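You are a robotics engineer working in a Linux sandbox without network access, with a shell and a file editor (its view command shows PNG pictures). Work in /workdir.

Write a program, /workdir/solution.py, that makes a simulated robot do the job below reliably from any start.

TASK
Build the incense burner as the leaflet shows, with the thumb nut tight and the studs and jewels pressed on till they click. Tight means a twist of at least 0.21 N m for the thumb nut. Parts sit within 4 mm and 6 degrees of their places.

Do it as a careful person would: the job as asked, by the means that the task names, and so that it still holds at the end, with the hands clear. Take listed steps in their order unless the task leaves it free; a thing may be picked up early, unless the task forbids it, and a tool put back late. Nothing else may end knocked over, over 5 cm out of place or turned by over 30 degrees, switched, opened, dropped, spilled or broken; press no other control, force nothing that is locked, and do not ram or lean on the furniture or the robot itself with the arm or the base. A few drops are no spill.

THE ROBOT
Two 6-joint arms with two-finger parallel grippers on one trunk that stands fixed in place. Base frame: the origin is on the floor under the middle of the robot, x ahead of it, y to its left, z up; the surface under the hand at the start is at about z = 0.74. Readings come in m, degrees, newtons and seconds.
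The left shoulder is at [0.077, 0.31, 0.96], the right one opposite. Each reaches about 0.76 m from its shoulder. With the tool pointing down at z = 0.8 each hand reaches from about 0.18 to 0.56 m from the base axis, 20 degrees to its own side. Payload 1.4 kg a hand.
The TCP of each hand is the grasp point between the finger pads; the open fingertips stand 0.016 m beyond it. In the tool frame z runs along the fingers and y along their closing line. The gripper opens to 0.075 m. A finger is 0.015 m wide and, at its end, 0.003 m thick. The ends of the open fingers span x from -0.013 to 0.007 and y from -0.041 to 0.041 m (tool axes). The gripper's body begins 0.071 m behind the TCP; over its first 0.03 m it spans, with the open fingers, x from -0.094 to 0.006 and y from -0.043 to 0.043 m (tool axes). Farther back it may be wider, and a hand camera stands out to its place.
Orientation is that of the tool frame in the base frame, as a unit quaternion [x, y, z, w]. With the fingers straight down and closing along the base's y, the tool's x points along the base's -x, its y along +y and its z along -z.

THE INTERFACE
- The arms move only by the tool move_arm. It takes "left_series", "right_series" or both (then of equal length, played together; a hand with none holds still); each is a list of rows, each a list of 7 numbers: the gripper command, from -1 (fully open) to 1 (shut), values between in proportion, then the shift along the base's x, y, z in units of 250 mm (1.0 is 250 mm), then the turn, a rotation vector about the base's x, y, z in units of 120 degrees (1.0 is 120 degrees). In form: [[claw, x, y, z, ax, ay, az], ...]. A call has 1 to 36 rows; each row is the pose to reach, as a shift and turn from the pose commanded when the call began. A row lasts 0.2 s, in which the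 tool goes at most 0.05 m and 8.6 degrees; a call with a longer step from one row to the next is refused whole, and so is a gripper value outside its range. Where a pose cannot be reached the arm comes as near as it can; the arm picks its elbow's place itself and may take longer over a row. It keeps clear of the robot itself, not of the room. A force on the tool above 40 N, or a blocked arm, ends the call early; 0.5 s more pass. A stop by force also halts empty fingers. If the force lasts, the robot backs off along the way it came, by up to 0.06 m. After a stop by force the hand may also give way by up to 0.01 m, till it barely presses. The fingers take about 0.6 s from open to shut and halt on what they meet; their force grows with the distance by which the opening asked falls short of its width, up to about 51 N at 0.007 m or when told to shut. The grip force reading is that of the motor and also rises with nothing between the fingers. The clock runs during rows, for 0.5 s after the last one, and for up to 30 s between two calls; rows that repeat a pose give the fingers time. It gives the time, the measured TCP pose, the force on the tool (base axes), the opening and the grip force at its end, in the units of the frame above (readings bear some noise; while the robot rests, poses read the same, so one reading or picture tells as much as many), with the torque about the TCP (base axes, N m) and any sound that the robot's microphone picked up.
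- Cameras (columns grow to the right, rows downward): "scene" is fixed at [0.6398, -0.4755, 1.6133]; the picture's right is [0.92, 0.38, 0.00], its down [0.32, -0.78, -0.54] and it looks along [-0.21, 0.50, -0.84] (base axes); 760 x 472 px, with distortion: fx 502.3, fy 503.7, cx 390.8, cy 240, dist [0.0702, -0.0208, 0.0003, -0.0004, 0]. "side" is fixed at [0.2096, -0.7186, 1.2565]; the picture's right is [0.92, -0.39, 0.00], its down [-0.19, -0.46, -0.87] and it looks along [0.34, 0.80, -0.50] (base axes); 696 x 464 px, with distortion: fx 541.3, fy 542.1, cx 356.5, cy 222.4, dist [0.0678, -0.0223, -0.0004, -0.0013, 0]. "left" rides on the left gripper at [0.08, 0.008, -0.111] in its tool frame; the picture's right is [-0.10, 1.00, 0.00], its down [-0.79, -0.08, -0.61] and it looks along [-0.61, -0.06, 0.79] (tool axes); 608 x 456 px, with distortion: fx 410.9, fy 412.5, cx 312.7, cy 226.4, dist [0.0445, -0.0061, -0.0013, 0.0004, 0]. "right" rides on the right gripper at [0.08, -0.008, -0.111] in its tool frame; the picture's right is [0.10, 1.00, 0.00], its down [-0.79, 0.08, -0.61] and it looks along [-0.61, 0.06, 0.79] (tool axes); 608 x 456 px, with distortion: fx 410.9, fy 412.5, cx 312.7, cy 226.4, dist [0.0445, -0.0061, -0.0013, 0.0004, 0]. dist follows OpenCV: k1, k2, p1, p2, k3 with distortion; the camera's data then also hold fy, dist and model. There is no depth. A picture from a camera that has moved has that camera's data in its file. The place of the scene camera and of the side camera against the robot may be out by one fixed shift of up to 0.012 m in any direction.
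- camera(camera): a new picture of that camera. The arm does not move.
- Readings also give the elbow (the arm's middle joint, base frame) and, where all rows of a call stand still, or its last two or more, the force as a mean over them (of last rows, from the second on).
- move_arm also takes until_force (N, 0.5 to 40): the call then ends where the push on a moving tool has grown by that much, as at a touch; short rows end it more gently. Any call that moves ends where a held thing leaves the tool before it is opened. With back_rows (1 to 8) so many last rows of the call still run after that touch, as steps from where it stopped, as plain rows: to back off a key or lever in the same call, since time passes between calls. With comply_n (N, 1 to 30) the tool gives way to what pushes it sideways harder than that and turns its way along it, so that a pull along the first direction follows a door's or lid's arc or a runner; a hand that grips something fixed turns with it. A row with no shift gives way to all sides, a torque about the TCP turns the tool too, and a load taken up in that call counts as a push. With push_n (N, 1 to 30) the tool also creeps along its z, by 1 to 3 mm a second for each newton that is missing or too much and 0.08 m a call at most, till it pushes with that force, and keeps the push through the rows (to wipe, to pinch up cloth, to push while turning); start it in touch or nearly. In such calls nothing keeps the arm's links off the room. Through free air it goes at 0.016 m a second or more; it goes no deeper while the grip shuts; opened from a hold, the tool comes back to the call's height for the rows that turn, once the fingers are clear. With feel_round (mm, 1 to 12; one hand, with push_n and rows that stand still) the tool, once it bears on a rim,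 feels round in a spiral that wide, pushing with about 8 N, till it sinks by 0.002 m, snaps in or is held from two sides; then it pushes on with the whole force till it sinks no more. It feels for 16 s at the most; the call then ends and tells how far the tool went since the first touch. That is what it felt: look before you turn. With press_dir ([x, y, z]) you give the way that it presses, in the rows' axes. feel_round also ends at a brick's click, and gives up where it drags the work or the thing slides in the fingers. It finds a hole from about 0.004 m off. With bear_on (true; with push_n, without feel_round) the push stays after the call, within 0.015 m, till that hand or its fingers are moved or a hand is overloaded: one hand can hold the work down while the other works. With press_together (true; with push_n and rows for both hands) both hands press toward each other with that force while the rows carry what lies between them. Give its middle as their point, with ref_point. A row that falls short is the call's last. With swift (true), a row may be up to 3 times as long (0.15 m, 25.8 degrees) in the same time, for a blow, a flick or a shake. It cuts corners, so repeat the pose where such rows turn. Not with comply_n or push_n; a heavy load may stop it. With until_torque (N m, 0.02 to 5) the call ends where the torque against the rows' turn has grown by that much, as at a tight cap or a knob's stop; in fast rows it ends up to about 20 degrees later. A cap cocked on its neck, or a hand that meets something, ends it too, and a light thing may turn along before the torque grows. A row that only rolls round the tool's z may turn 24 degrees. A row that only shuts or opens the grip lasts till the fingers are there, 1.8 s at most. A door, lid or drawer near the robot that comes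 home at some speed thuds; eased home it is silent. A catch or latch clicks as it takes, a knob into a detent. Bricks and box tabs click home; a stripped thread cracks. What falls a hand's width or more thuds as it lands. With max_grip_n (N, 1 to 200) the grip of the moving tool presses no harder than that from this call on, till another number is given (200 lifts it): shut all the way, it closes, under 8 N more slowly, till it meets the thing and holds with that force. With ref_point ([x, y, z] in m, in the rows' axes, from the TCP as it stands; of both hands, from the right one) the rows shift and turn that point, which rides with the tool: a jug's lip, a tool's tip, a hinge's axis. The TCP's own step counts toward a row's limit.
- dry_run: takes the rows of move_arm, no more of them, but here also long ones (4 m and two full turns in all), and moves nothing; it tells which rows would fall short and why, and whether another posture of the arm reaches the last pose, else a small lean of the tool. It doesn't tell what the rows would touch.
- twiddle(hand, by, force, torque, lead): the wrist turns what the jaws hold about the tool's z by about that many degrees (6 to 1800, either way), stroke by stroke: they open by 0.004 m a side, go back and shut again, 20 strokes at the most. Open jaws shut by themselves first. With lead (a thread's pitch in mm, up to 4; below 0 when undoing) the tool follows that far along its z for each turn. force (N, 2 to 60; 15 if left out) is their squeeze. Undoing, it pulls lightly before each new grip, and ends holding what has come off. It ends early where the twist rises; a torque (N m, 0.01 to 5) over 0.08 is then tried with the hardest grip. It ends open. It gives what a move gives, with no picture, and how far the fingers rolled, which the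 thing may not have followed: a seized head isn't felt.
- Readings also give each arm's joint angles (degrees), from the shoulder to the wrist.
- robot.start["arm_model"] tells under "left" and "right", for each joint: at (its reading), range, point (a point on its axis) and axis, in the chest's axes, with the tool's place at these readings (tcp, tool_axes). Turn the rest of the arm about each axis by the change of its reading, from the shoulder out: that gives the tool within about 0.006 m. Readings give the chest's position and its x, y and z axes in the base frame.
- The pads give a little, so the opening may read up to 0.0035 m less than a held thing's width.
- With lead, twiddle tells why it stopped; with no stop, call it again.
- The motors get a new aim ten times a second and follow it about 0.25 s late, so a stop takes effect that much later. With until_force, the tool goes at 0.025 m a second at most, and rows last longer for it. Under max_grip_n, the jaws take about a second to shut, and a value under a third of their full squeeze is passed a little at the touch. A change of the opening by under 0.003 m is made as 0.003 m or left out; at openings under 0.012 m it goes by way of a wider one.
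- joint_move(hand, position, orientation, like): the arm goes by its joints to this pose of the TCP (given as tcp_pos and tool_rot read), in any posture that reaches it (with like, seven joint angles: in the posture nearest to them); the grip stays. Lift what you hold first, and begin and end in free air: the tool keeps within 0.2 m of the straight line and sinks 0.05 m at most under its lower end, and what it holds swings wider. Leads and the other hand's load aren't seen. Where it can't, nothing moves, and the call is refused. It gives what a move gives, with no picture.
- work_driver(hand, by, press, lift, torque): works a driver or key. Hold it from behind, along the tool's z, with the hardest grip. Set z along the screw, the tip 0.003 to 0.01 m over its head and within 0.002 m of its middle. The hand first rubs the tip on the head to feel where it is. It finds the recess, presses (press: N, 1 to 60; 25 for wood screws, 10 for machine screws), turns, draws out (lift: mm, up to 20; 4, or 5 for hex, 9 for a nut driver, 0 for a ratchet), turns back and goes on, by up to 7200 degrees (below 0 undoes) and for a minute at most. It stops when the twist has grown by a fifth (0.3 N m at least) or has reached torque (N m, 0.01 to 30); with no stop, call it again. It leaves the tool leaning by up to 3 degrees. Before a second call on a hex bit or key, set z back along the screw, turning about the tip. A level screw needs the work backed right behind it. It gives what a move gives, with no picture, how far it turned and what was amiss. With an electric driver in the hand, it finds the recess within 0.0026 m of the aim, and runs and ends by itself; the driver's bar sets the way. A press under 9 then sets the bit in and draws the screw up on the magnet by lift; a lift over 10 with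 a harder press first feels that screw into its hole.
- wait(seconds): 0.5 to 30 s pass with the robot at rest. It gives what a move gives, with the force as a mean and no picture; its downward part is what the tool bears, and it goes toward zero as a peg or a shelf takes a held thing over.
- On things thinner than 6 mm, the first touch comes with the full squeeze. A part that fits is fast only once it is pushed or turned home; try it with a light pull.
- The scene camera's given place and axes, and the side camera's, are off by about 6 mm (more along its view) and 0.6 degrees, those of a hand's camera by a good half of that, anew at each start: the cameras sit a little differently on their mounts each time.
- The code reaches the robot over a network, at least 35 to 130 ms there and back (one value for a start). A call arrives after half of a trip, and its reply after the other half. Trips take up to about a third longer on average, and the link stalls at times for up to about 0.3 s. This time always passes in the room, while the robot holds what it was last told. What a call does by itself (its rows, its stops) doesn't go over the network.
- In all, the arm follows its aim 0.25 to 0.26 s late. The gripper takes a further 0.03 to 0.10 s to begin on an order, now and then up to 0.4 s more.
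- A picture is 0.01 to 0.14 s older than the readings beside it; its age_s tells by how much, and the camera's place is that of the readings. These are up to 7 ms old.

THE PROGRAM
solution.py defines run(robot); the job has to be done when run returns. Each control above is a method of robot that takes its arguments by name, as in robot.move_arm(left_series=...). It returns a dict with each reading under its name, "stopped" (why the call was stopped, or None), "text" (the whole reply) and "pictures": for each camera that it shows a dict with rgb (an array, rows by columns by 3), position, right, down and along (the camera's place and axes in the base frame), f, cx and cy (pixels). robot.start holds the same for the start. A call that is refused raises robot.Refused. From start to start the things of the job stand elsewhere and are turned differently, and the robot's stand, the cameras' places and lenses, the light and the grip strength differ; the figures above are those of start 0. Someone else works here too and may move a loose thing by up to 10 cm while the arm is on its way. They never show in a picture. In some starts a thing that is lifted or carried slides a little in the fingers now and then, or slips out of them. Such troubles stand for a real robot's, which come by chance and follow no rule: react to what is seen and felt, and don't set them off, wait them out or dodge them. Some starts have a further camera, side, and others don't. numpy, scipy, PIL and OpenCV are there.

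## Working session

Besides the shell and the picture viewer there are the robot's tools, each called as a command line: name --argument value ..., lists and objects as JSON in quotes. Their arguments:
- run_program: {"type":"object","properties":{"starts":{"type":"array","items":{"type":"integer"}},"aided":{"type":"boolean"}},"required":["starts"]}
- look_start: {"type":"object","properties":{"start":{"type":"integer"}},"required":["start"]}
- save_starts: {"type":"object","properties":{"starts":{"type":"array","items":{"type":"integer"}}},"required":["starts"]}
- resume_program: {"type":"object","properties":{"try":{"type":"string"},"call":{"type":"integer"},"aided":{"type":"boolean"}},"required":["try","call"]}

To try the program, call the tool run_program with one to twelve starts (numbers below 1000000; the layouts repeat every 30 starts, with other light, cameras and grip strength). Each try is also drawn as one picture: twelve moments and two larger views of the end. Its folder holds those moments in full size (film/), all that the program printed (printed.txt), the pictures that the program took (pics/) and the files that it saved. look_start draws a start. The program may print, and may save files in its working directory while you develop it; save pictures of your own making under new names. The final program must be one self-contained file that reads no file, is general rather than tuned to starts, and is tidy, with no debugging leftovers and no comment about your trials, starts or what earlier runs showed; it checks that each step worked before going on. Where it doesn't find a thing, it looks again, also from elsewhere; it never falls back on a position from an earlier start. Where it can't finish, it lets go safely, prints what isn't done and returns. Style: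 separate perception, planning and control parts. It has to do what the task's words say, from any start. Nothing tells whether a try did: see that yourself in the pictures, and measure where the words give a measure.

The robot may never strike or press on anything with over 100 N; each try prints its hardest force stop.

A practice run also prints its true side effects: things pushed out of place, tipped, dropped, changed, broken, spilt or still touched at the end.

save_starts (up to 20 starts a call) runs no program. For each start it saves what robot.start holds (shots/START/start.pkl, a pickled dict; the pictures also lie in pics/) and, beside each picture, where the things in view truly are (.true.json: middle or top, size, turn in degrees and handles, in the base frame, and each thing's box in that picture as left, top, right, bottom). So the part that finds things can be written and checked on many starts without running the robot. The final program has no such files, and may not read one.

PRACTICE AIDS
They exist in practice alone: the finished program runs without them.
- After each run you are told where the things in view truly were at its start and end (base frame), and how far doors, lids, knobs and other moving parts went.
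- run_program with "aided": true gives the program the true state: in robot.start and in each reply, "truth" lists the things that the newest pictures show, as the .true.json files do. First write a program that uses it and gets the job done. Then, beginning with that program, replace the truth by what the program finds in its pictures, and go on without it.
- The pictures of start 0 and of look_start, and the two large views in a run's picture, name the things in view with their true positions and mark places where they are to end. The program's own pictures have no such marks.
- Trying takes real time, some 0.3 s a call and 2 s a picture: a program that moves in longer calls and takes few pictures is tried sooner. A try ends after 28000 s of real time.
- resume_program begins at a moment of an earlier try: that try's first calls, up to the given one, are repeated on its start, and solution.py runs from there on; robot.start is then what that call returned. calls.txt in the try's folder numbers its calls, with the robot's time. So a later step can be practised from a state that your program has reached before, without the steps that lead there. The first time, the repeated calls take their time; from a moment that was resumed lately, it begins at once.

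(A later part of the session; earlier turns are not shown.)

```bash
cd /workdir; wc -l src/*.py; for s in 100 101 102 103 104 105; do echo "== $s"; grep '##' runs/026_start$s/log.txt | cut -c1-170 | head -70; done
```

```text
   143 src/a_geometry.py
   202 src/b_shapes.py
    44 src/c_parts.py
   135 src/d_robot.py
   255 src/e_picture.py
   144 src/f_detect.py
   148 src/g_belief.py
   285 src/h_world.py
   141 src/i_routes.py
   293 src/j_plans.py
   158 src/k_arms.py
   237 src/l_skills.py
   292 src/m_fitting.py
   199 src/n_job.py
  2676 total
== 100
[25] ## survey [('stud', 7), ('body', 6), ('stud', 5), ('stud', 2)] ['liner']
[25] ## move band right cost 0.0 tilt -5 [337. -22. 745.] to [280. -80. 740.] 
[42] ## move foot right cost 0.3 tilt 20 [497. -82. 822.] to [330.  50. 740.] 
[61] ## move stud right cost 4.6 tilt 5 [ 271. -324.  749.] to [388. 108. 760.] passes
[73] ## pass cost 4.3 [343.  96. 950.]
[88] ## fit stud left cost 0.2 tilt 34 [-58.  23. 133. -12.   1.   1.]
[107] ## SETBACK the left arm was stopped (out of reach)
[108] ## fit stud left cost 0.6 tilt 34 [-30.  23. 133. -10.  -6.  12.]
[110] ## SETBACK the left arm was stopped (stopped in row 6 (left hand): the held thing left the tool; the commanded pose is now the measured one)
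[110] ## move stud right cost 5.9 tilt 0 [346. -72. 749.] to [273.  -8. 760.] passes
[120] ## pass cost 4.2 [507. 153. 859.]
[135] ## fit stud left cost 0.6 tilt 29 [-56.  23. 128.  -2.  -2.   2.]
[140] ## SETBACK the foot is not where it was
[163] ## SETBACK the stud cannot be taken
[163] ## SETBACK the stud cannot be taken
[163] ## SETBACK the stud cannot be taken
[163] ## SETBACK could not fit 4 more stud: the stud cannot be taken
[163] ## SKIP
[163] ## pass cost 6.7 [ 418. -175.  994.]
[189] ## move stud left cost 9.4 tilt 70 [343. -10. 746.] to [ 439. -140.  750.] 
[194] ## SETBACK the stud is not where it was
[194] ## move foot left cost 0.6 tilt 5 [419. 135. 822.] to [330.  50. 740.] 
[220] ## move jewel right cost 0.7 tilt 10 [ 336. -128.  746.] to [330.  18. 771.] 
[230] ## fit jewel right cost 0.6 tilt 9 [ 36.  31. 124.  -9.  25.  32.]
[247] ## SETBACK the right arm was stopped (out of reach)
[248] ## SETBACK the right arm was stopped (out of reach)
[249] ## SETBACK the right arm was stopped (out of reach)
[250] ## SETBACK the right arm was stopped (out of reach)
[251] ## SETBACK the right arm was stopped (out of reach)
[251] ## SETBACK could not fit 4 more jewel: the right arm was stopped (out of reach)
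[251] ## SKIP
[252] ## SETBACK the right arm was stopped (out of reach)
[253] ## SETBACK the right arm was stopped (out of reach)
[254] ## SETBACK the right arm was stopped (out of reach)
[255] ## SETBACK the right arm was stopped (out of reach)
[256] ## SETBACK the right arm was stopped (out of reach)
[257] ## SETBACK the right arm was stopped (out of reach)
[257] ## SETBACK could not fit 1 more band: the right arm was stopped (out of reach)
[257] ## GAVE UP
[258] ## SETBACK the right arm was stopped (out of reach)
[259] ## SETBACK the right arm was stopped (out of reach)
[260] ## SETBACK the right arm was stopped (out of reach)
[261] ## SETBACK the right arm was stopped (out of reach)
[262] ## SETBACK the right arm was stopped (out of reach)
== 101
[25] ## survey [('jewel', 6), ('washer', 4), ('band', 3)] []
[25] ## move band left cost 0.0 tilt -5 [382. 106. 745.] to [400. 360. 740.] 
[43] ## move stud left cost 0.3 tilt -5 [320.  55. 749.] to [379. 180. 750.] 
[61] ## move jewel right cost 0.0 tilt 10 [304.  19. 746.] to [ 400. -380.  740.] 
[80] ## move foot left cost 0.5 tilt 25 [468. -33. 822.] to [330.  30. 740.] 
[98] ## move stud right cost 5.3 tilt 10 [313. -90. 749.] to [389.  85. 760.] passes
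[108] ## pass cost 4.7 [437.  89. 929.]
[122] ## fit stud left cost 0.3 tilt 30 [-36.  23. 130.  -9.   1.  -3.]
[147] ## DONE stud [ 0.3  0.   0.4  0.   0.1 -0. ] cpu 34
[147] ## move stud left cost 3.9 tilt 0 [382. 180. 749.] to [274.  87. 760.] passes
[156] ## pass cost 3.9 [ 476. -176.  922.]
[171] ## fit stud right cost 0.2 tilt 35 [ 39.  30. 122.  -7.   2.  -8.]
[195] ## DONE stud [-0.3  0.4  1.1 -0.3 -0.2 -0. ] cpu 39
[195] ## move stud right cost 4.9 tilt 0 [458. 118. 749.] to [270. -31. 760.] passes
[197] ## SETBACK the stud is not where it was
[197] ## move stud right cost 6.0 tilt 10 [496.  92. 749.] to [271. -31. 760.] passes
[211] ## pass cost 5.2 [392.  34. 968.]
[228] ## fit stud left cost 0.7 tilt 35 [-58.  23. 132. -15. -10.  17.]
[270] ## DONE stud [ 0.   0.4  0.9 -0.3 -0.1 -0. ] cpu 51
[270] ## move stud left cost 5.9 tilt 10 [461. 122. 749.] to [272.  85. 760.] passes
[280] ## pass cost 5.3 [ 349. -196.  988.]
[296] ## fit stud right cost 0.2 tilt 34 [ 61.  34. 114.  -2.  -2.  -1.]
[324] ## DONE stud [ 0.3 -0.1  0.3  0.   0.1  0. ] cpu 55
[324] ## move jewel right cost 0.5 tilt 10 [ 401. -380.  746.] to [327.  -7. 771.] 
[335] ## fit jewel right cost 0.6 tilt 8 [ 33.  30. 127.  -9.  28.  11.]
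[351] ## SETBACK the right arm was stopped (out of reach)
[352] ## SETBACK the right arm was stopped (out of reach)
[353] ## SETBACK the right arm was stopped (out of reach)
[354] ## fit jewel right cost 1.1 tilt 18 [ 35.  30. 134. -28.  32. -12.]
[355] ## SETBACK the right arm was stopped (out of reach)
[355] ## fit jewel right cost 0.9 tilt 18 [ 36.  30. 134. -28.  27.   2.]
[358] ## SETBACK the foot is not where it was
[358] ## fit jewel right cost 1.6 tilt 18 [ 35.  24. 134.  -1.  11.  84.]
[362] ## SETBACK the foot is not where it was
[362] ## SETBACK could not fit 4 more jewel: the foot is not where it was
[362] ## GAVE UP
[362] ## SETBACK a move was refused (row 1 steps farther than a row can; nothing moved)
[362] ## SETBACK a move was refused (row 1 steps farther than a row can; nothing moved)
[362] ## SETBACK a move was refused (row 1 steps farther than a row can; nothing moved)
[362] ## SETBACK a move was refused (row 1 steps farther than a row can; nothing moved)
[362] ## SETBACK a move was refused (row 1 steps farther than a row can; nothing moved)
== 102
[25] ## survey [('jewel', 7), ('jewel', 5), ('neck', 4), ('jewel', 2)] []
[25] ## move washer left cost 0.0 tilt 0 [327.  40. 743.] to [400. 400. 740.] 
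[27] ## SETBACK the washer is not where it was
[27] ## move stud right cost 0.2 tilt 10 [358.  -4. 749.] to [ 459. -300.  750.] 
[47] ## move washer left cost 0.1 tilt 0 [355.  95. 743.] to [420. 340. 740.] 
[50] ## SETBACK the washer is not where it was
[50] ## move washer left cost 0.2 tilt -5 [372. 128. 743.] to [400. 400. 740.] 
[72] ## move foot left cost 1.2 tilt 30 [502.  17. 822.] to [340.  60. 740.] 
[91] ## move stud right cost 5.8 tilt 5 [ 460. -301.  749.] to [282.   3. 760.] passes
[102] ## pass cost 4.7 [512. 180. 886.]
[118] ## fit stud left cost 0.8 tilt 32 [-29.  26. 130.  -8.   0.   0.]
[142] ## DONE stud [ 0.4 -0.2  0.8 -0.   0.   0. ] cpu 44
[142] ## move stud right cost 5.3 tilt 5 [485. 123. 749.] to [279.   3. 760.] passes
[156] ## pass cost 4.8 [491.  62. 968.]
[173] ## fit stud left cost 0.4 tilt 30 [-54.  22. 132.  -4.  -0.   5.]
[200] ## DONE stud [-0.3  0.3 -0.  -0.1  0.1 -0. ] cpu 50
[200] ## move stud left cost 5.7 tilt 5 [ 487. -121.  749.] to [280. 121. 760.] passes
[202] ## SETBACK the stud is not where it was
[202] ## move stud left cost 5.5 tilt 20 [411. 178. 749.] to [395.   1. 760.] passes
[212] ## pass cost 5.0 [ 310. -123. 1016.]
[228] ## fit stud right cost 0.3 tilt 23 [ 41.  38. 101.  16.   9. -14.]
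[345] ## SETBACK the stud does not find its way in
[346] ## fit stud right cost 0.5 tilt 30 [ 43.  34. 113.   2.   2.   1.]
[397] ## SETBACK the right arm was stopped (out of reach)
[398] ## SETBACK the right arm was stopped (out of reach)
[399] ## SETBACK the right arm was stopped (out of reach)
[400] ## SETBACK the right arm was stopped (out of reach)
[400] ## SETBACK could not fit 2 more stud: the right arm was stopped (out of reach)
[400] ## SKIP
[401] ## SETBACK the right arm was stopped (out of reach)
[402] ## SETBACK the right arm was stopped (out of reach)
[403] ## SETBACK the right arm was stopped (out of reach)
[404] ## SETBACK the right arm was stopped (out of reach)
[405] ## pass cost 8.6 [382. 113. 961.]
[405] ## SETBACK a move was refused (row 1 steps farther than a row can; nothing moved)
[405] ## pass cost 8.8 [499. 197. 888.]
[405] ## SETBACK a move was refused (row 1 steps farther than a row can; nothing moved)
[405] ## SETBACK could not fit 4 more jewel: a move was refused (row 1 steps farther than a row can; nothing moved)
[405] ## SKIP
[405] ## pass cost 8.4 [485. -38. 885.]
[405] ## SETBACK a move was refused (row 1 steps farther than a row can; nothing moved)
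[405] ## pass cost 8.1 [491. -20. 804.]
[405] ## SETBACK a move was refused (row 1 steps farther than a row can; nothing moved)
[405] ## pass cost 8.9 [354. 154. 981.]
[405] ## SETBACK a move was refused (row 1 steps farther than a row can; nothing moved)
[405] ## pass cost 9.0 [500. -36. 973.]
[405] ## SETBACK a move was refused (row 1 steps farther than a row can; nothing moved)
[405] ## pass cost 9.6 [384. 136. 921.]
[405] ## SETBACK a move was refused (row 1 steps farther than a row can; nothing moved)
[405] ## pass cost 10.4 [326. 131. 943.]
[405] ## SETBACK a move was refused (row 1 steps farther than a row can; nothing moved)
[405] ## SETBACK could not fit 1 more band: a move was refused (row 1 steps farther than a row can; nothing moved)
[405] ## GAVE UP
[405] ## pass cost 9.8 [451. -17. 840.]
[405] ## SETBACK a move was refused (row 1 steps farther than a row can; nothing moved)
[405] ## pass cost 8.9 [465. 179. 903.]
[405] ## SETBACK a move was refused (row 1 steps farther than a row can; nothing moved)
[405] ## pass cost 10.4 [440. 162. 946.]
[405] ## SETBACK a move was refused (row 1 steps farther than a row can; nothing moved)
[405] ## pass cost 9.3 [502. 131. 912.]
[405] ## SETBACK a move was refused (row 1 steps farther than a row can; nothing moved)
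[405] ## pass cost 11.8 [321. 186. 976.]
[405] ## SETBACK a move was refused (row 1 steps farther than a row can; nothing moved)
== 103
[25] ## survey [('band', 7), ('stud', 7), ('nut', 7), ('jewel', 6), ('stud', 6), ('jewel', 5)] ['neck']
[25] ## move foot left cost 0.8 tilt 30 [497.  19. 822.] to [330. -10. 740.] 
[42] ## move stud left cost 4.9 tilt 5 [415. 173. 749.] to [271.  48. 760.] passes
[52] ## pass cost 4.8 [ 323. -199.  957.]
[69] ## fit stud right cost 0.2 tilt 33 [ 61.  26. 127. -11.   0.   3.]
[92] ## SETBACK the right arm was stopped (out of reach)
[93] ## fit stud right cost 0.5 tilt 33 [ 60.  27. 126.  -9.   1.   3.]
[94] ## SETBACK the right arm was stopped (out of reach)
[94] ## fit stud right cost 0.5 tilt 33 [ 32.  26. 126.  -6.  16. -21.]
[98] ## SETBACK the foot is not where it was
[99] ## SETBACK a move was refused (row 1 steps farther than a row can; nothing moved)
[99] ## SETBACK a move was refused (row 1 steps farther than a row can; nothing moved)
[99] ## SETBACK a move was refused (row 1 steps farther than a row can; nothing moved)
[99] ## SETBACK could not fit 4 more stud: a move was refused (row 1 steps farther than a row can; nothing moved)
[99] ## SKIP
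[99] ## SETBACK a move was refused (row 1 steps farther than a row can; nothing moved)
[99] ## SETBACK a move was refused (row 1 steps farther than a row can; nothing moved)
[99] ## SETBACK a move was refused (row 1 steps farther than a row can; nothing moved)
[99] ## SETBACK a move was refused (row 1 steps farther than a row can; nothing moved)
[99] ## SETBACK a move was refused (row 1 steps farther than a row can; nothing moved)
[99] ## SETBACK a move was refused (row 1 steps farther than a row can; nothing moved)
[99] ## SETBACK could not fit 4 more jewel: a move was refused (row 1 steps farther than a row can; nothing moved)
[99] ## SKIP
[99] ## SETBACK a move was refused (row 1 steps farther than a row can; nothing moved)
[99] ## SETBACK a move was refused (row 1 steps farther than a row can; nothing moved)
[99] ## SETBACK a move was refused (row 1 steps farther than a row can; nothing moved)
[99] ## SETBACK a move was refused (row 1 steps farther than a row can; nothing moved)
[99] ## SETBACK a move was refused (row 1 steps farther than a row can; nothing moved)
[99] ## SETBACK a move was refused (row 1 steps farther than a row can; nothing moved)
[99] ## SETBACK could not fit 1 more band: a move was refused (row 1 steps farther than a row can; nothing moved)
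[99] ## GAVE UP
[99] ## SETBACK a move was refused (row 1 steps farther than a row can; nothing moved)
[99] ## SETBACK a move was refused (row 1 steps farther than a row can; nothing moved)
[99] ## SETBACK a move was refused (row 1 steps farther than a row can; nothing moved)
[99] ## SETBACK a move was refused (row 1 steps farther than a row can; nothing moved)
[99] ## SETBACK a move was refused (row 1 steps farther than a row can; nothing moved)
== 104
[25] ## survey [('stud', 7), ('stud', 7), ('stud', 7), ('nut', 5), ('band', 2)] []
[25] ## move neck left cost 0.0 tilt -5 [355. 165. 752.] to [400. 360. 740.] 
[27] ## SETBACK the neck is not where it was
[27] ## move jewel right cost 0.1 tilt 15 [285. 121. 746.] to [ 400. -380.  740.] 
[39] ## SETBACK there is no room to put the jewel down
[39] ## SETBACK there is no room to put the jewel down
[39] ## SETBACK there is no room to put the jewel down
[39] ## SETBACK there is no room to put the jewel down
[39] ## SETBACK there is no room to put the jewel down
[39] ## SETBACK could not fit 4 more stud: there is no room to put the jewel down
[39] ## SKIP
[39] ## move foot left cost 0.3 tilt 20 [496.  70. 822.] to [330.  90. 740.] 
[59] ## fit jewel right cost 0.5 tilt 13 [ 42.  33. 124. -18.  21.  25.]
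[86] ## DONE jewel [-0.2  0.1  0.3  0.7  0.   0. ] cpu 32
[86] ## move jewel left cost 0.5 tilt 20 [384. -13. 746.] to [368.  99. 771.] 
[99] ## fit jewel left cost 0.6 tilt 17 [-26.  59.  67.  69. -13.  -8.]
[123] ## DONE jewel [ 0.3 -0.3  0.2 -0.1 -0.   0. ] cpu 35
[123] ## move jewel right cost 0.5 tilt 10 [308. -28. 746.] to [302.  99. 771.] 
[133] ## fit jewel right cost 0.7 tilt 9 [ 73.  44.  98.  14. -32. -27.]
[156] ## DONE jewel [ 0.2  0.2  0.2  1.8 -0.   0. ] cpu 38
[156] ## move jewel left cost 1.4 tilt 30 [603.  75. 746.] to [337. 135. 771.] 
[170] ## fit jewel left cost 1.6 tilt 28 [-19.  16. 144.  -5.  -9. -68.]
[198] ## DONE jewel [ 0.4 -0.1  0.7 -0.4  0.3 -0. ] cpu 41
[198] ## move band left cost 1.2 tilt -20 [414. 269. 745.] to [342.  99. 784.] 
[214] ## fit band left cost 0.8 tilt -20 [-22.  40.  99.  49. -18. -61.]
[234] ## DONE band [ 0.  -0.  -0.   0.  -0.1 -0. ] cpu 43
[234] ## move bead left cost 0.8 tilt -15 [315. 407. 756.] to [344.  97. 794.] 
[243] ## fit bead left cost 0.7 tilt -17 [-23.  37.  99.  52. -15. -62.]
[259] ## DONE bead [-0.8  0.1  0.1 -0.1 -0.3  0. ] cpu 46
[259] ## move band left cost 0.3 tilt 5 [546. 292. 745.] to [346.  96. 826.] 
[268] ## fit band left cost 0.2 tilt 5 [-36.  29.  99.  47.   0.  -2.]
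[288] ## DONE band [ 0.2  0.3  0.2 -0.1  0.1  0. ] cpu 48
[288] ## move neck left cost 0.1 tilt 0 [337. 231. 752.] to [345.  95. 836.] 
[298] ## fit neck left cost 0.1 tilt 0 [-34.  31.  92.  56.  -0. -15.]
[318] ## DONE neck [ 0.2  0.1 -0.1  0.1 -0.2  0. ] cpu 51
[318] ## move capital left cost 0.1 tilt 5 [496. 473. 753.] to [346.  96. 860.] 
[328] ## fit capital left cost 0.1 tilt 5 [-34.  25.  95.  56.   3. -29.]
[342] ## DONE capital [-0.6  0.1 -0.1 -0.   0.5  0. ] cpu 53
[342] ## move washer left cost 0.4 tilt 0 [486. 208. 743.] to [347.  96. 886.] 
[351] ## fit washer left cost 0.4 tilt 0 [-36.  30.  84.  65.   0.  -1.]
[366] ## DONE washer [-0.3 -0.2 -0.2 -0.3  0.2 -0. ] cpu 54
[366] ## move nut left cost 0.1 tilt 0 [515. 380. 747.] to [344.  96. 892.] 
[375] ## fit nut left cost 0.1 tilt -1 [-36.  30.  81.  68.   0.  -1.]
[398] ## DONE nut [-0.2 -0.3  5.7 -0.   0.1  0. ] cpu 56
[398] ## tighten left
[515] ## SETBACK the left arm was stopped (stopped in row 3 (left hand): the torque grew by the amount asked; the commanded pose is now the measured one)
[553] ## TIGHT [-0.5  0.1  1.7 -0.6 -0.3 -0. ]
[553] ## square left -6.1
[575] ## SQUARED 0.4
[575] ## move body right cost 0.6 tilt 30 [604. -86. 790.] to [345.  97. 869.] 
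[585] ## fit body right cost 0.4 tilt 30 [ 55.  26.  79.  51. -21.  52.]
[600] ## DONE body [ 0.5  0.4 -0.   0.2 -0.2  0.2] cpu 64
[600] ## move liner right cost 0.6 tilt 35 [ 499. -323.  758.] to [345.  97. 925.] 
[609] ## fit liner right cost 0.3 tilt 35 [ 49.  30.  74.  47.  22. -36.]
[629] ## DONE liner [-0.   0.9 -0.2 -0.1 -0.1 -0.2] cpu 66
[629] ## move grate right cost 0.4 tilt 30 [ 633. -219.  750.] to [345.  98. 929.] 
[644] ## fit grate right cost 0.3 tilt 30 [ 52.  31.  72.  48.  11. -20.]
[660] ## DONE grate [-0.2  1.1  0.  -0.3 -0.9 -0. ] cpu 68
[660] ## move lid left cost 0.4 tilt 30 [485. -90. 767.] to [344.  98. 954.] 
[671] ## fit lid left cost 0.0 tilt 31 [-37.  -2. 103.  47.   4.  -2.]
[682] ## DONE lid [ 0.1 -0.   1.  -0.2  0.4  0.4] cpu 70
[682] ## ALL DONE
== 105
[25] ## survey [('nut', 8), ('body', 7), ('stud', 6), ('bead', 5)] []
[25] ## move band right cost 0.0 tilt -5 [376.  -2. 745.] to [ 380. -460.  740.] 
[48] ## move band left cost 0.0 tilt -5 [360.  78. 745.] to [420. 320. 740.] 
[67] ## move foot right cost 0.8 tilt 30 [507. -22. 822.] to [340.  40. 740.] 
[92] ## move stud right cost 5.0 tilt -15 [ 303. -175.  749.] to [398. -20. 760.] passes
[102] ## pass cost 3.4 [514. 131. 846.]
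[119] ## fit stud left cost 0.4 tilt 31 [-32.  28. 124.  -0.  -2.  -2.]
[151] ## DONE stud [ 0.3  0.1  0.2 -0.   0.1  0. ] cpu 36
[151] ## move stud right cost 7.5 tilt 40 [ 526. -175.  749.] to [285.  97. 760.] passes
[163] ## pass cost 4.8 [452.  -8. 986.]
[180] ## fit stud left cost 0.3 tilt 8 [-55.  41.  96.  37.  -2.  -9.]
[202] ## SETBACK the left arm was stopped (stopped in row 1 (left hand): the force on the tool passed its limit at 40 N (the readings are from after the stop); the comman
[203] ## fit stud left cost 0.8 tilt 13 [-44.  54.  71.  46.   5. -28.]
[206] ## SETBACK the foot is not where it was
[211] ## move foot right cost 0.7 tilt 15 [267. -37. 822.] to [340.  40. 740.] 
[229] ## fit stud left cost 0.4 tilt 13 [-56.  38. 102.  29.  -5.  18.]
[229] ## SETBACK there is no clear way for the left arm
[229] ## fit stud left cost 0.5 tilt 13 [-44.  54.  72.  46.   5. -29.]
[229] ## SETBACK there is no clear way for the left arm
[229] ## fit stud left cost 0.5 tilt 13 [-56.  38. 102.  29.  -2.   3.]
[229] ## SETBACK there is no clear way for the left arm
[229] ## fit stud left cost 0.6 tilt 13 [-44.  52.  75.  42.  -8.  29.]
[229] ## SETBACK there is no clear way for the left arm
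[229] ## SETBACK could not fit 3 more stud: there is no clear way for the left arm
[229] ## SKIP
[229] ## SETBACK there is no room to put the stud down
[229] ## SETBACK there is no room to put the stud down
[229] ## SETBACK there is no room to put the stud down
[229] ## SETBACK there is no room to put the stud down
[229] ## SETBACK there is no room to put the stud down
[229] ## SETBACK there is no room to put the stud down
[229] ## SETBACK could not fit 4 more jewel: there is no room to put the stud down
[229] ## SKIP
[229] ## SETBACK there is no room to put the stud down
[229] ## SETBACK there is no room to put the stud down
[229] ## SETBACK there is no room to put the stud down
[229] ## SETBACK there is no room to put the stud down
[229] ## SETBACK there is no room to put the stud down
[229] ## SETBACK there is no room to put the stud down
[229] ## SETBACK could not fit 1 more band: there is no room to put the stud down
[229] ## GAVE UP
[229] ## SETBACK there is no room to put the stud down
[229] ## SETBACK there is no room to put the stud down
[229] ## SETBACK there is no room to put the stud down
[229] ## SETBACK there is no room to put the stud down
[229] ## SETBACK there is no room to put the stud down
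```

```bash
cd /workdir; cat src/k_arms.py src/l_skills.py
```

```text
# =============================================================================
# Control: the arms
# =============================================================================


class Setback(Exception):
    """Something did not go as planned; the step can be tried again."""


def eased(count):
    u = np.arange(1, count + 1) / count
    return 0.3 * u + 0.7 * u * u * (3 - 2 * u)


class Arms:
    """Turns true poses into rows for the robot, and books its readings and pictures in the world."""

    ROW_SHIFT, ROW_TURN, ROWS = 0.045, math.radians(8), 18

    def __init__(self, robot, world):
        self.robot, self.world = robot, world
        self.read, self.clicks = {}, 0
        self._book(robot.start)
        self.aim, self.commanded = dict(self.read), dict(self.read)
        self.push = {side: np.zeros(3) for side in SIDES}
        self.gap_asked = {side: hand.gap for side, hand in world.hands.items()}

    def _book(self, reply):
        self.reply = reply
        self.clicks += sum(line.startswith('heard') and ('snap' in line or 'click' in line)
                           for line in reply.get('text', '').splitlines())
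        for side in SIDES:
            self.read[side] = pose_from_reading(reply[f'{side}_tcp_pos'], reply[f'{side}_tool_rot'])
            joints = solve_joints(side, self.read[side], -20)
            if joints is None:
                joints = joints_from_reading(side, reply[f'{side}_joint angles'])
            self.world.read_arm(side, joints, reply[f'{side}_finger_gap'])

    def _row_share(self, a, b):
        step = twist_between(a, b)
        return max(norm(step[:3]) / self.ROW_SHIFT, norm(step[3:]) / self.ROW_TURN)

    def _spaced(self, pose_at, least=1):
        """Poses along a path given over 0..1, near enough to each other for rows."""
        count = least
        while True:
            poses = [pose_at(u) for u in eased(count)]
            share = max(map(self._row_share, [pose_at(0.0)] + poses, poses))
            if share <= 1:
                return poses
            count = math.ceil(count * share)

    def _toward(self, side, aim, least=1):
        start = self.aim[side]
        twist = twist_between(start, aim)
        return self._spaced(lambda u: twisted(start, u * twist), least)

    def _leaning(self, side, aim, force):
        """The command with which the pads, kept where `aim` would bring them, push with a force."""
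        joints = solve_joints(side, aim, -20)
        if joints is None or not force.any():
            return aim
        torques = arm_jacobian(side, joints).T @ np.concatenate([force, np.cross(aim[:3, :3] @ PAD, force)])
        return tool_pose(side, joints + np.degrees(torques / JOINT_STIFFNESS) + JOINT_SAG * torques)

    def send(self, side, aims, pushes=None, **options):
        claw = float(np.clip(1 - 2 * self.gap_asked[side] / FULL_GAP, -1, 1))
        stages = list(zip(aims, [self.push[side]] * len(aims) if pushes is None else pushes))
        for first in range(0, len(stages), self.ROWS):
            chunk = stages[first:first + self.ROWS]
            commands = [self._leaning(side, *stage) for stage in chunk]
            rows = [[claw] + (twist_between(self.commanded[side], pose) / spread(250, 120)).tolist() for pose in commands]
            try:
                self._book(self.robot.move_arm(**{f'{side}_series': rows}, **options))
            except self.robot.Refused as refusal:
                raise Setback(f'a move was refused ({refusal})') from refusal
            self.commanded[side], (self.aim[side], self.push[side]) = commands[-1], chunk[-1]
            if self.reply['stopped'] or 'out of reach' in self.reply['text']:
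                self._start_afresh(side)
                raise Setback(f'the {side} arm was stopped ({self.reply["stopped"] or "out of reach"})')

    def _start_afresh(self, side):
        self.aim[side] = self.commanded[side] = self.read[side]
        self.push[side] = np.zeros(3)

    def glide(self, side, aim, rows=1):
        aims = self._toward(side, aim, rows)
        self.send(side, aims + aims[-1:])

    def bear(self, side, force, aim=None):
        """Eases the push of the pads on what they touch up or down to a force."""
        twist = twist_between(self.aim[side], self.aim[side] if aim is None else aim)
        shares = (0.2, 0.4, 0.6, 0.8, 1, 1, 1)
        self.send(side, [twisted(self.aim[side], u * twist) for u in shares],
                  [self.push[side] * (1 - u) + force * u for u in shares])

    def follow(self, side, route):
        """Goes through free air, by way of the postures of a route."""
        start = self.world.hands[side].joints
        self.aim[side], aims = tool_pose(side, start), []
        for a, b in zip([start] + route, route):
            aims += self._spaced(lambda u: tool_pose(side, a + (b - a) * u), 2)
        self.send(side, aims + aims[-1:])

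    def relax(self, side):
        """Takes the strain off whatever the hand touches."""
        self.glide(side, self.read[side], 2)

    def joints_for(self, side, pose):
        joints = self.world.hands[side].joints_for(pose, -2)
        if joints is None:
            raise Setback(f'a pose is out of the {side} arm\'s reach')
        return joints

    def aim_for(self, side, pose, gain=1.0):
        """The present aim, moved by what the tool is off a pose."""
        return twisted(self.aim[side], gain * twist_between(self.read[side], tool_pose(side, self.joints_for(side, pose))))

    def nudge(self, side, pose, gain=1.0):
        aim = self.aim_for(side, pose, gain)
        self.glide(side, aim, 1 + int(norm(aim[:3, 3] - self.aim[side][:3, 3]) / 0.012))

    def settle(self, side, pose, axis, sideways, lengthways, tries=8):
        """Nudges until the tool rests near enough to a pose, across and along an axis, or is blocked."""
        needed = self.aim_for(side, pose)
        for attempt in range(tries):
            error = twist_between(self.world.hands[side].pose, pose)
            along = error[:3] @ axis
            if abs(along) < lengthways and norm(error[:3] - along * axis) < sideways and norm(error[3:]) < 0.02:
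                break
            if attempt and norm(self.aim[side][:3, 3] - needed[:3, 3]) > 12 * MM:
                break
            self.nudge(side, pose, 0.75 if attempt else 1.0)

    def turn(self, side, axis, angle, **options):
        """Turns the tool about the z axis of a pose, as far as the arm allows, with the push that it has."""
        hand, postures = self.world.hands[side], []
        for each in np.linspace(0, angle, 2 + int(abs(angle) / 7)):
            joints = hand.joints_for(axis @ turn_z(each) @ inverse(axis) @ hand.pose, 3)
            if joints is None and postures:
                break
            postures.append(hand.joints if joints is None else joints)
        lead = twist_between(tool_pose(side, postures[0]), self.aim[side])
        self.send(side, [twisted(tool_pose(side, joints), lead) for joints in postures[1:] + postures[-1:]], **options)

    def set_gap(self, side, gap, **options):
        self.gap_asked[side] = gap
        self.send(side, [self.aim[side]] * 2, **options)

    def picture(self, name, data=None):
        picture = Picture(name, data or self.robot.camera(camera=name)['pictures'][name])
        if name in SIDES:
            known = self.world.cameras.get(name)
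            mount = known.local if known else inverse(self.read[name]) @ picture.nominal
            picture.mask_fingers(mount, self.world.hands[name].gap)
        return picture


# =============================================================================
# Control: looking, picking, passing and laying down
# =============================================================================

SURVEY_VIEWS = [(0.16, 0, 0.98), (0.36, 0, 0.97), (0.36, 35, 0.97), (0.22, 55, 0.98)]  # reach, turn inward, height


class Load:
    """What a hand holds, how, and at which reading of its gap."""

    def __init__(self, thing, grasp, gap):
        self.thing, self.gap, self.planned = thing, gap, grasp

    @property
    def grasp(self):
        grasp = self.planned.spun(np.eye(4))
        grasp.tool = inverse(self.thing.local)
        return grasp


class Skills:
    def __init__(self, robot):
        self.world = World()
        self.arms = Arms(robot, self.world)
        self.planner = Planner(self.world, Room(self.world))
        self.loads = {}
        self.ways_out = {}  # for a hand that is at work: the way it came, where from, and with what gap
        self.lost_at, self.foot_astray = np.array([0.4, 0.0, TABLE_Z]), False

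    def free_sides(self):
        return [side for side in SIDES if side not in self.loads]

    def go(self, side, joints):
        route = plan_route(self.planner.obstacles(side, other_joints=None), joints)
        if route is None:
            raise Setback(f'there is no clear way for the {side} arm')
        self.arms.follow(side, route)

    def go_to(self, side, pose):
        self.go(side, self.arms.joints_for(side, pose))

    def park(self, side):
        if joint_distance(self.world.hands[side].joints, PARKED) > 0.04:
            self.go(side, PARKED)

    def come_to(self, side, tool, lift, gap):
        """Goes to where the straight way to a pose begins."""
        self.go_to(side, moved(tool, lift))
        self.ways_out[side] = unit(lift), moved(tool, lift), gap

    def back_off(self, side):
        arms, hand, (away, start, gap) = self.arms, self.world.hands[side], self.ways_out[side]
        if arms.push[side].any():
            arms.bear(side, np.zeros(3))
        if side not in self.loads and arms.gap_asked[side] != gap:
            arms.relax(side)
            arms.set_gap(side, gap)
        height = (start - hand.pose)[:3, 3] @ away
        if height > 5 * MM:
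            straight = moved(hand.pose, away * height)
            joints = arms.joints_for(side, start if hand.joints_for(straight) is None else straight)
            arms.glide(side, tool_pose(side, joints), 2 + int(height / 0.015))
        del self.ways_out[side]

    def survey(self):
        world, arms = self.world, self.arms
        shots = {name: arms.picture(name, data) for name, data in arms.robot.start['pictures'].items()}
        for side in SIDES:
            first = shots.pop(side)
            arms.gap_asked[side] = 35 * MM
            arms.follow(side, [PARKED])
            second = arms.picture(side)
            world.add_camera(first, find_mount([(p, p.finger_gap) for p in (first, second)], first.mount))
            arms.set_gap(side, 5 * MM)
        for name, picture in shots.items():
            world.add_camera(picture)
        self.scan('scene')
        for side, sign in SIDES.items():
            for reach, inward, height in SURVEY_VIEWS:
                pose = shift(*arm_base(side)[:2], height) @ turn_z(-sign * inward) @ shift(reach) @ tool_attitude(0, 0)
                arms.follow(side, [solve_joints(side, pose, -10)])
                self.scan(side)
            arms.follow(side, [PARKED])
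        self.planner.room = Room(world)
        world.foot = world.named('foot')[0]

    def scan(self, name):
        picture = self.arms.picture(name)
        self.world.detect(picture)
        self.world.map_table(picture)

    def view(self, point):
        """Brings a free hand's camera near a point; gives that hand, or None."""
        option = self.planner.viewpoint(point, self.free_sides())
        if not option:
            return None
        self.park(OTHER[option.side])
        self.arms.gap_asked[option.side] = FULL_GAP
        self.go_to(option.side, option.tool)
        return option.side

    def search(self, name):
        """Looks over the table, from where something was last lost outward, until a part of this kind shows."""
        world = self.world
        points = [p for p in world.cells[6::14, 4::18].reshape(-1, 3) if self.planner.room.holds(p[0] - 0.05, p[1], -0.1)]
        for point in [self.lost_at] + sorted(points, key=lambda p: norm(p - self.lost_at)):
            side = self.view(point)
            if side is not None:
                self.scan(side)
            if any(world.is_loose(thing) and thing.evidence > 2 for thing in world.named(name)):
                return
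        raise Setback(f'no further {name} is to be seen')

    def inspect(self, side, thing):
        """Makes sure that a part which was let go on the work is there, if need be from other sides."""
        for attempt in range(3):
            if side is not None and self.world.track(self.confirm(side, self.world.foot), thing):
                return
            self.planner.unrest += attempt
            side = self.view(thing.middle) if attempt < 2 else None
        self.world.fallen.add(thing.name)
        self.lose(thing)
        raise Setback(f'the {thing.name} is not on its seat')

    def look(self, side, *things):
        picture = self.arms.picture(side)
        return [self.world.track(picture, thing) for thing in things]

    def lose(self, thing):
        self.lost_at = np.append(thing.middle[:2], TABLE_Z)
        if thing is self.world.foot:
            self.world.lay(thing, thing.pose, 5, 5)
            self.foot_astray = True
        else:
            for each in self.world.riders(thing):
                self.world.forget(each)

    def find_foot(self):
        """Looks for the foot from above with each hand in turn, and with the fixed cameras."""
        world = self.world
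        fixed = [name for name in world.cameras if name not in SIDES]
        for side, turn in itertools.product(SIDES, (0, 25, -25)):
            self.park(OTHER[side])
            if side not in self.loads:
                self.arms.gap_asked[side] = 5 * MM if turn else FULL_GAP
            toward = np.clip(heading(world.foot.middle - arm_base(side)), -50, 50)
            self.go(side, PARKED + [toward, 0, 0, 0, 0, turn])
            if any(world.find_foot(self.arms.picture(name)) for name in [side] + fixed):
                self.foot_astray = False
                return
        raise Setback('the foot is not to be seen')

    def confirm(self, side, thing):
        """Makes sure that a thing is where it should be; if not, books what the pictures show instead."""
        world, picture = self.world, self.arms.picture(side)
        if thing is world.foot:
            overview = None if world.track_foot(picture) else self.arms.picture('scene')
            if overview is None or world.track_foot(overview):
                return picture
            self.foot_astray = not world.find_foot(overview)
        elif world.track(picture, thing):
            return picture
        elif world.is_loose(thing):
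            self.lose(thing)
            world.detect(picture)
        raise Setback(f'the {thing.name} is not where it was')

    def close_on(self, side, thing, grasp, lift):
        """Brings the open fingers round a thing and shuts them."""
        arms, hand, away = self.arms, self.world.hands[side], unit(lift)
        arms.gap_asked[side] = grasp.opened(14 * MM)
        self.come_to(side, thing.pose @ grasp.tool, lift, arms.gap_asked[side])
        self.confirm(side, thing)
        arms.nudge(side, moved(thing.pose @ grasp.tool, away * 10 * MM))
        self.confirm(side, thing)
        arms.settle(side, moved(thing.pose @ grasp.tool, away * 10 * MM), away, 3 * MM, 8 * MM)
        arms.settle(side, thing.pose @ grasp.tool, away, 1.8 * MM, 1 * MM)
        if norm((thing.pose @ grasp.tool - hand.pose)[:3, 3]) > 5 * MM:
            raise Setback(f'the fingers do not get round the {thing.name}')
        arms.set_gap(side, FULL_GAP if grasp.inside else 0.0)
        if abs(hand.gap - grasp.width) > 4 * MM or hand.gap < 1.2 * MM:
            raise Setback(f'the {thing.name} is not in the fingers')

    def take(self, side, thing, grasp, lift):
        hand = self.world.hands[side]
        self.close_on(side, thing, grasp, lift)
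        self.world.seize(thing, hand, grasp.tool)
        self.loads[side] = Load(thing, grasp, hand.gap)

    def pick(self, side, thing, grasp):
        self.park(OTHER[side])
        self.take(side, thing, grasp, along_pads(thing.pose @ grasp.tool, UP) * pick_rise(thing))
        self.look(side, thing)
        self.back_off(side)
        self.look(side, thing)

    def let_go(self, side, onto):
        self.world.belief.attach(self.loads.pop(side).thing, onto)

    def pass_over(self, side, meeting):
        load, taker = self.loads[side], OTHER[side]
        thing = load.thing
        self.go_to(side, meeting.giving)
        self.look(side, thing)
        self.take(taker, thing, meeting.grasp, thing.pose[:3, :3] @ meeting.grasp.away * HOVER)
        away = thing.pose[:3, :3] @ load.planned.away
        self.ways_out[side] = away, moved(self.world.hands[side].pose, away * HOVER), load.planned.opened(6 * MM)
        del self.loads[side], self.ways_out[taker]
        self.back_off(side)
        self.look(taker, thing)
        self.park(side)

    def lay_down(self, side, setting):
        load = self.loads[side]
        self.come_to(side, setting.tool, setting.lift, load.grasp.opened(10 * MM))
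        goal = setting.tool @ load.thing.local
        self.look(side, load.thing)
        for height in (4 * MM, -3 * MM):
            self.arms.nudge(side, moved(goal @ load.grasp.tool, UP * height))
        self.let_go(side, None)
        self.world.lay(load.thing, load.thing.pose, 3, 3)
        self.back_off(side)
        self.confirm(side, load.thing)

    def recover(self):
        """After a setback: books what has slipped out of the fingers, and brings the hands into free air."""
        for side, load in list(self.loads.items()):
            if abs(self.world.hands[side].gap - load.gap) > min(0.6 * load.gap, 5 * MM):
                del self.loads[side]
                self.world.fallen.add(load.thing.name)
                self.lose(load.thing)
        for side in list(self.ways_out):
            self.back_off(side)
        if self.foot_astray:
            self.find_foot()
```

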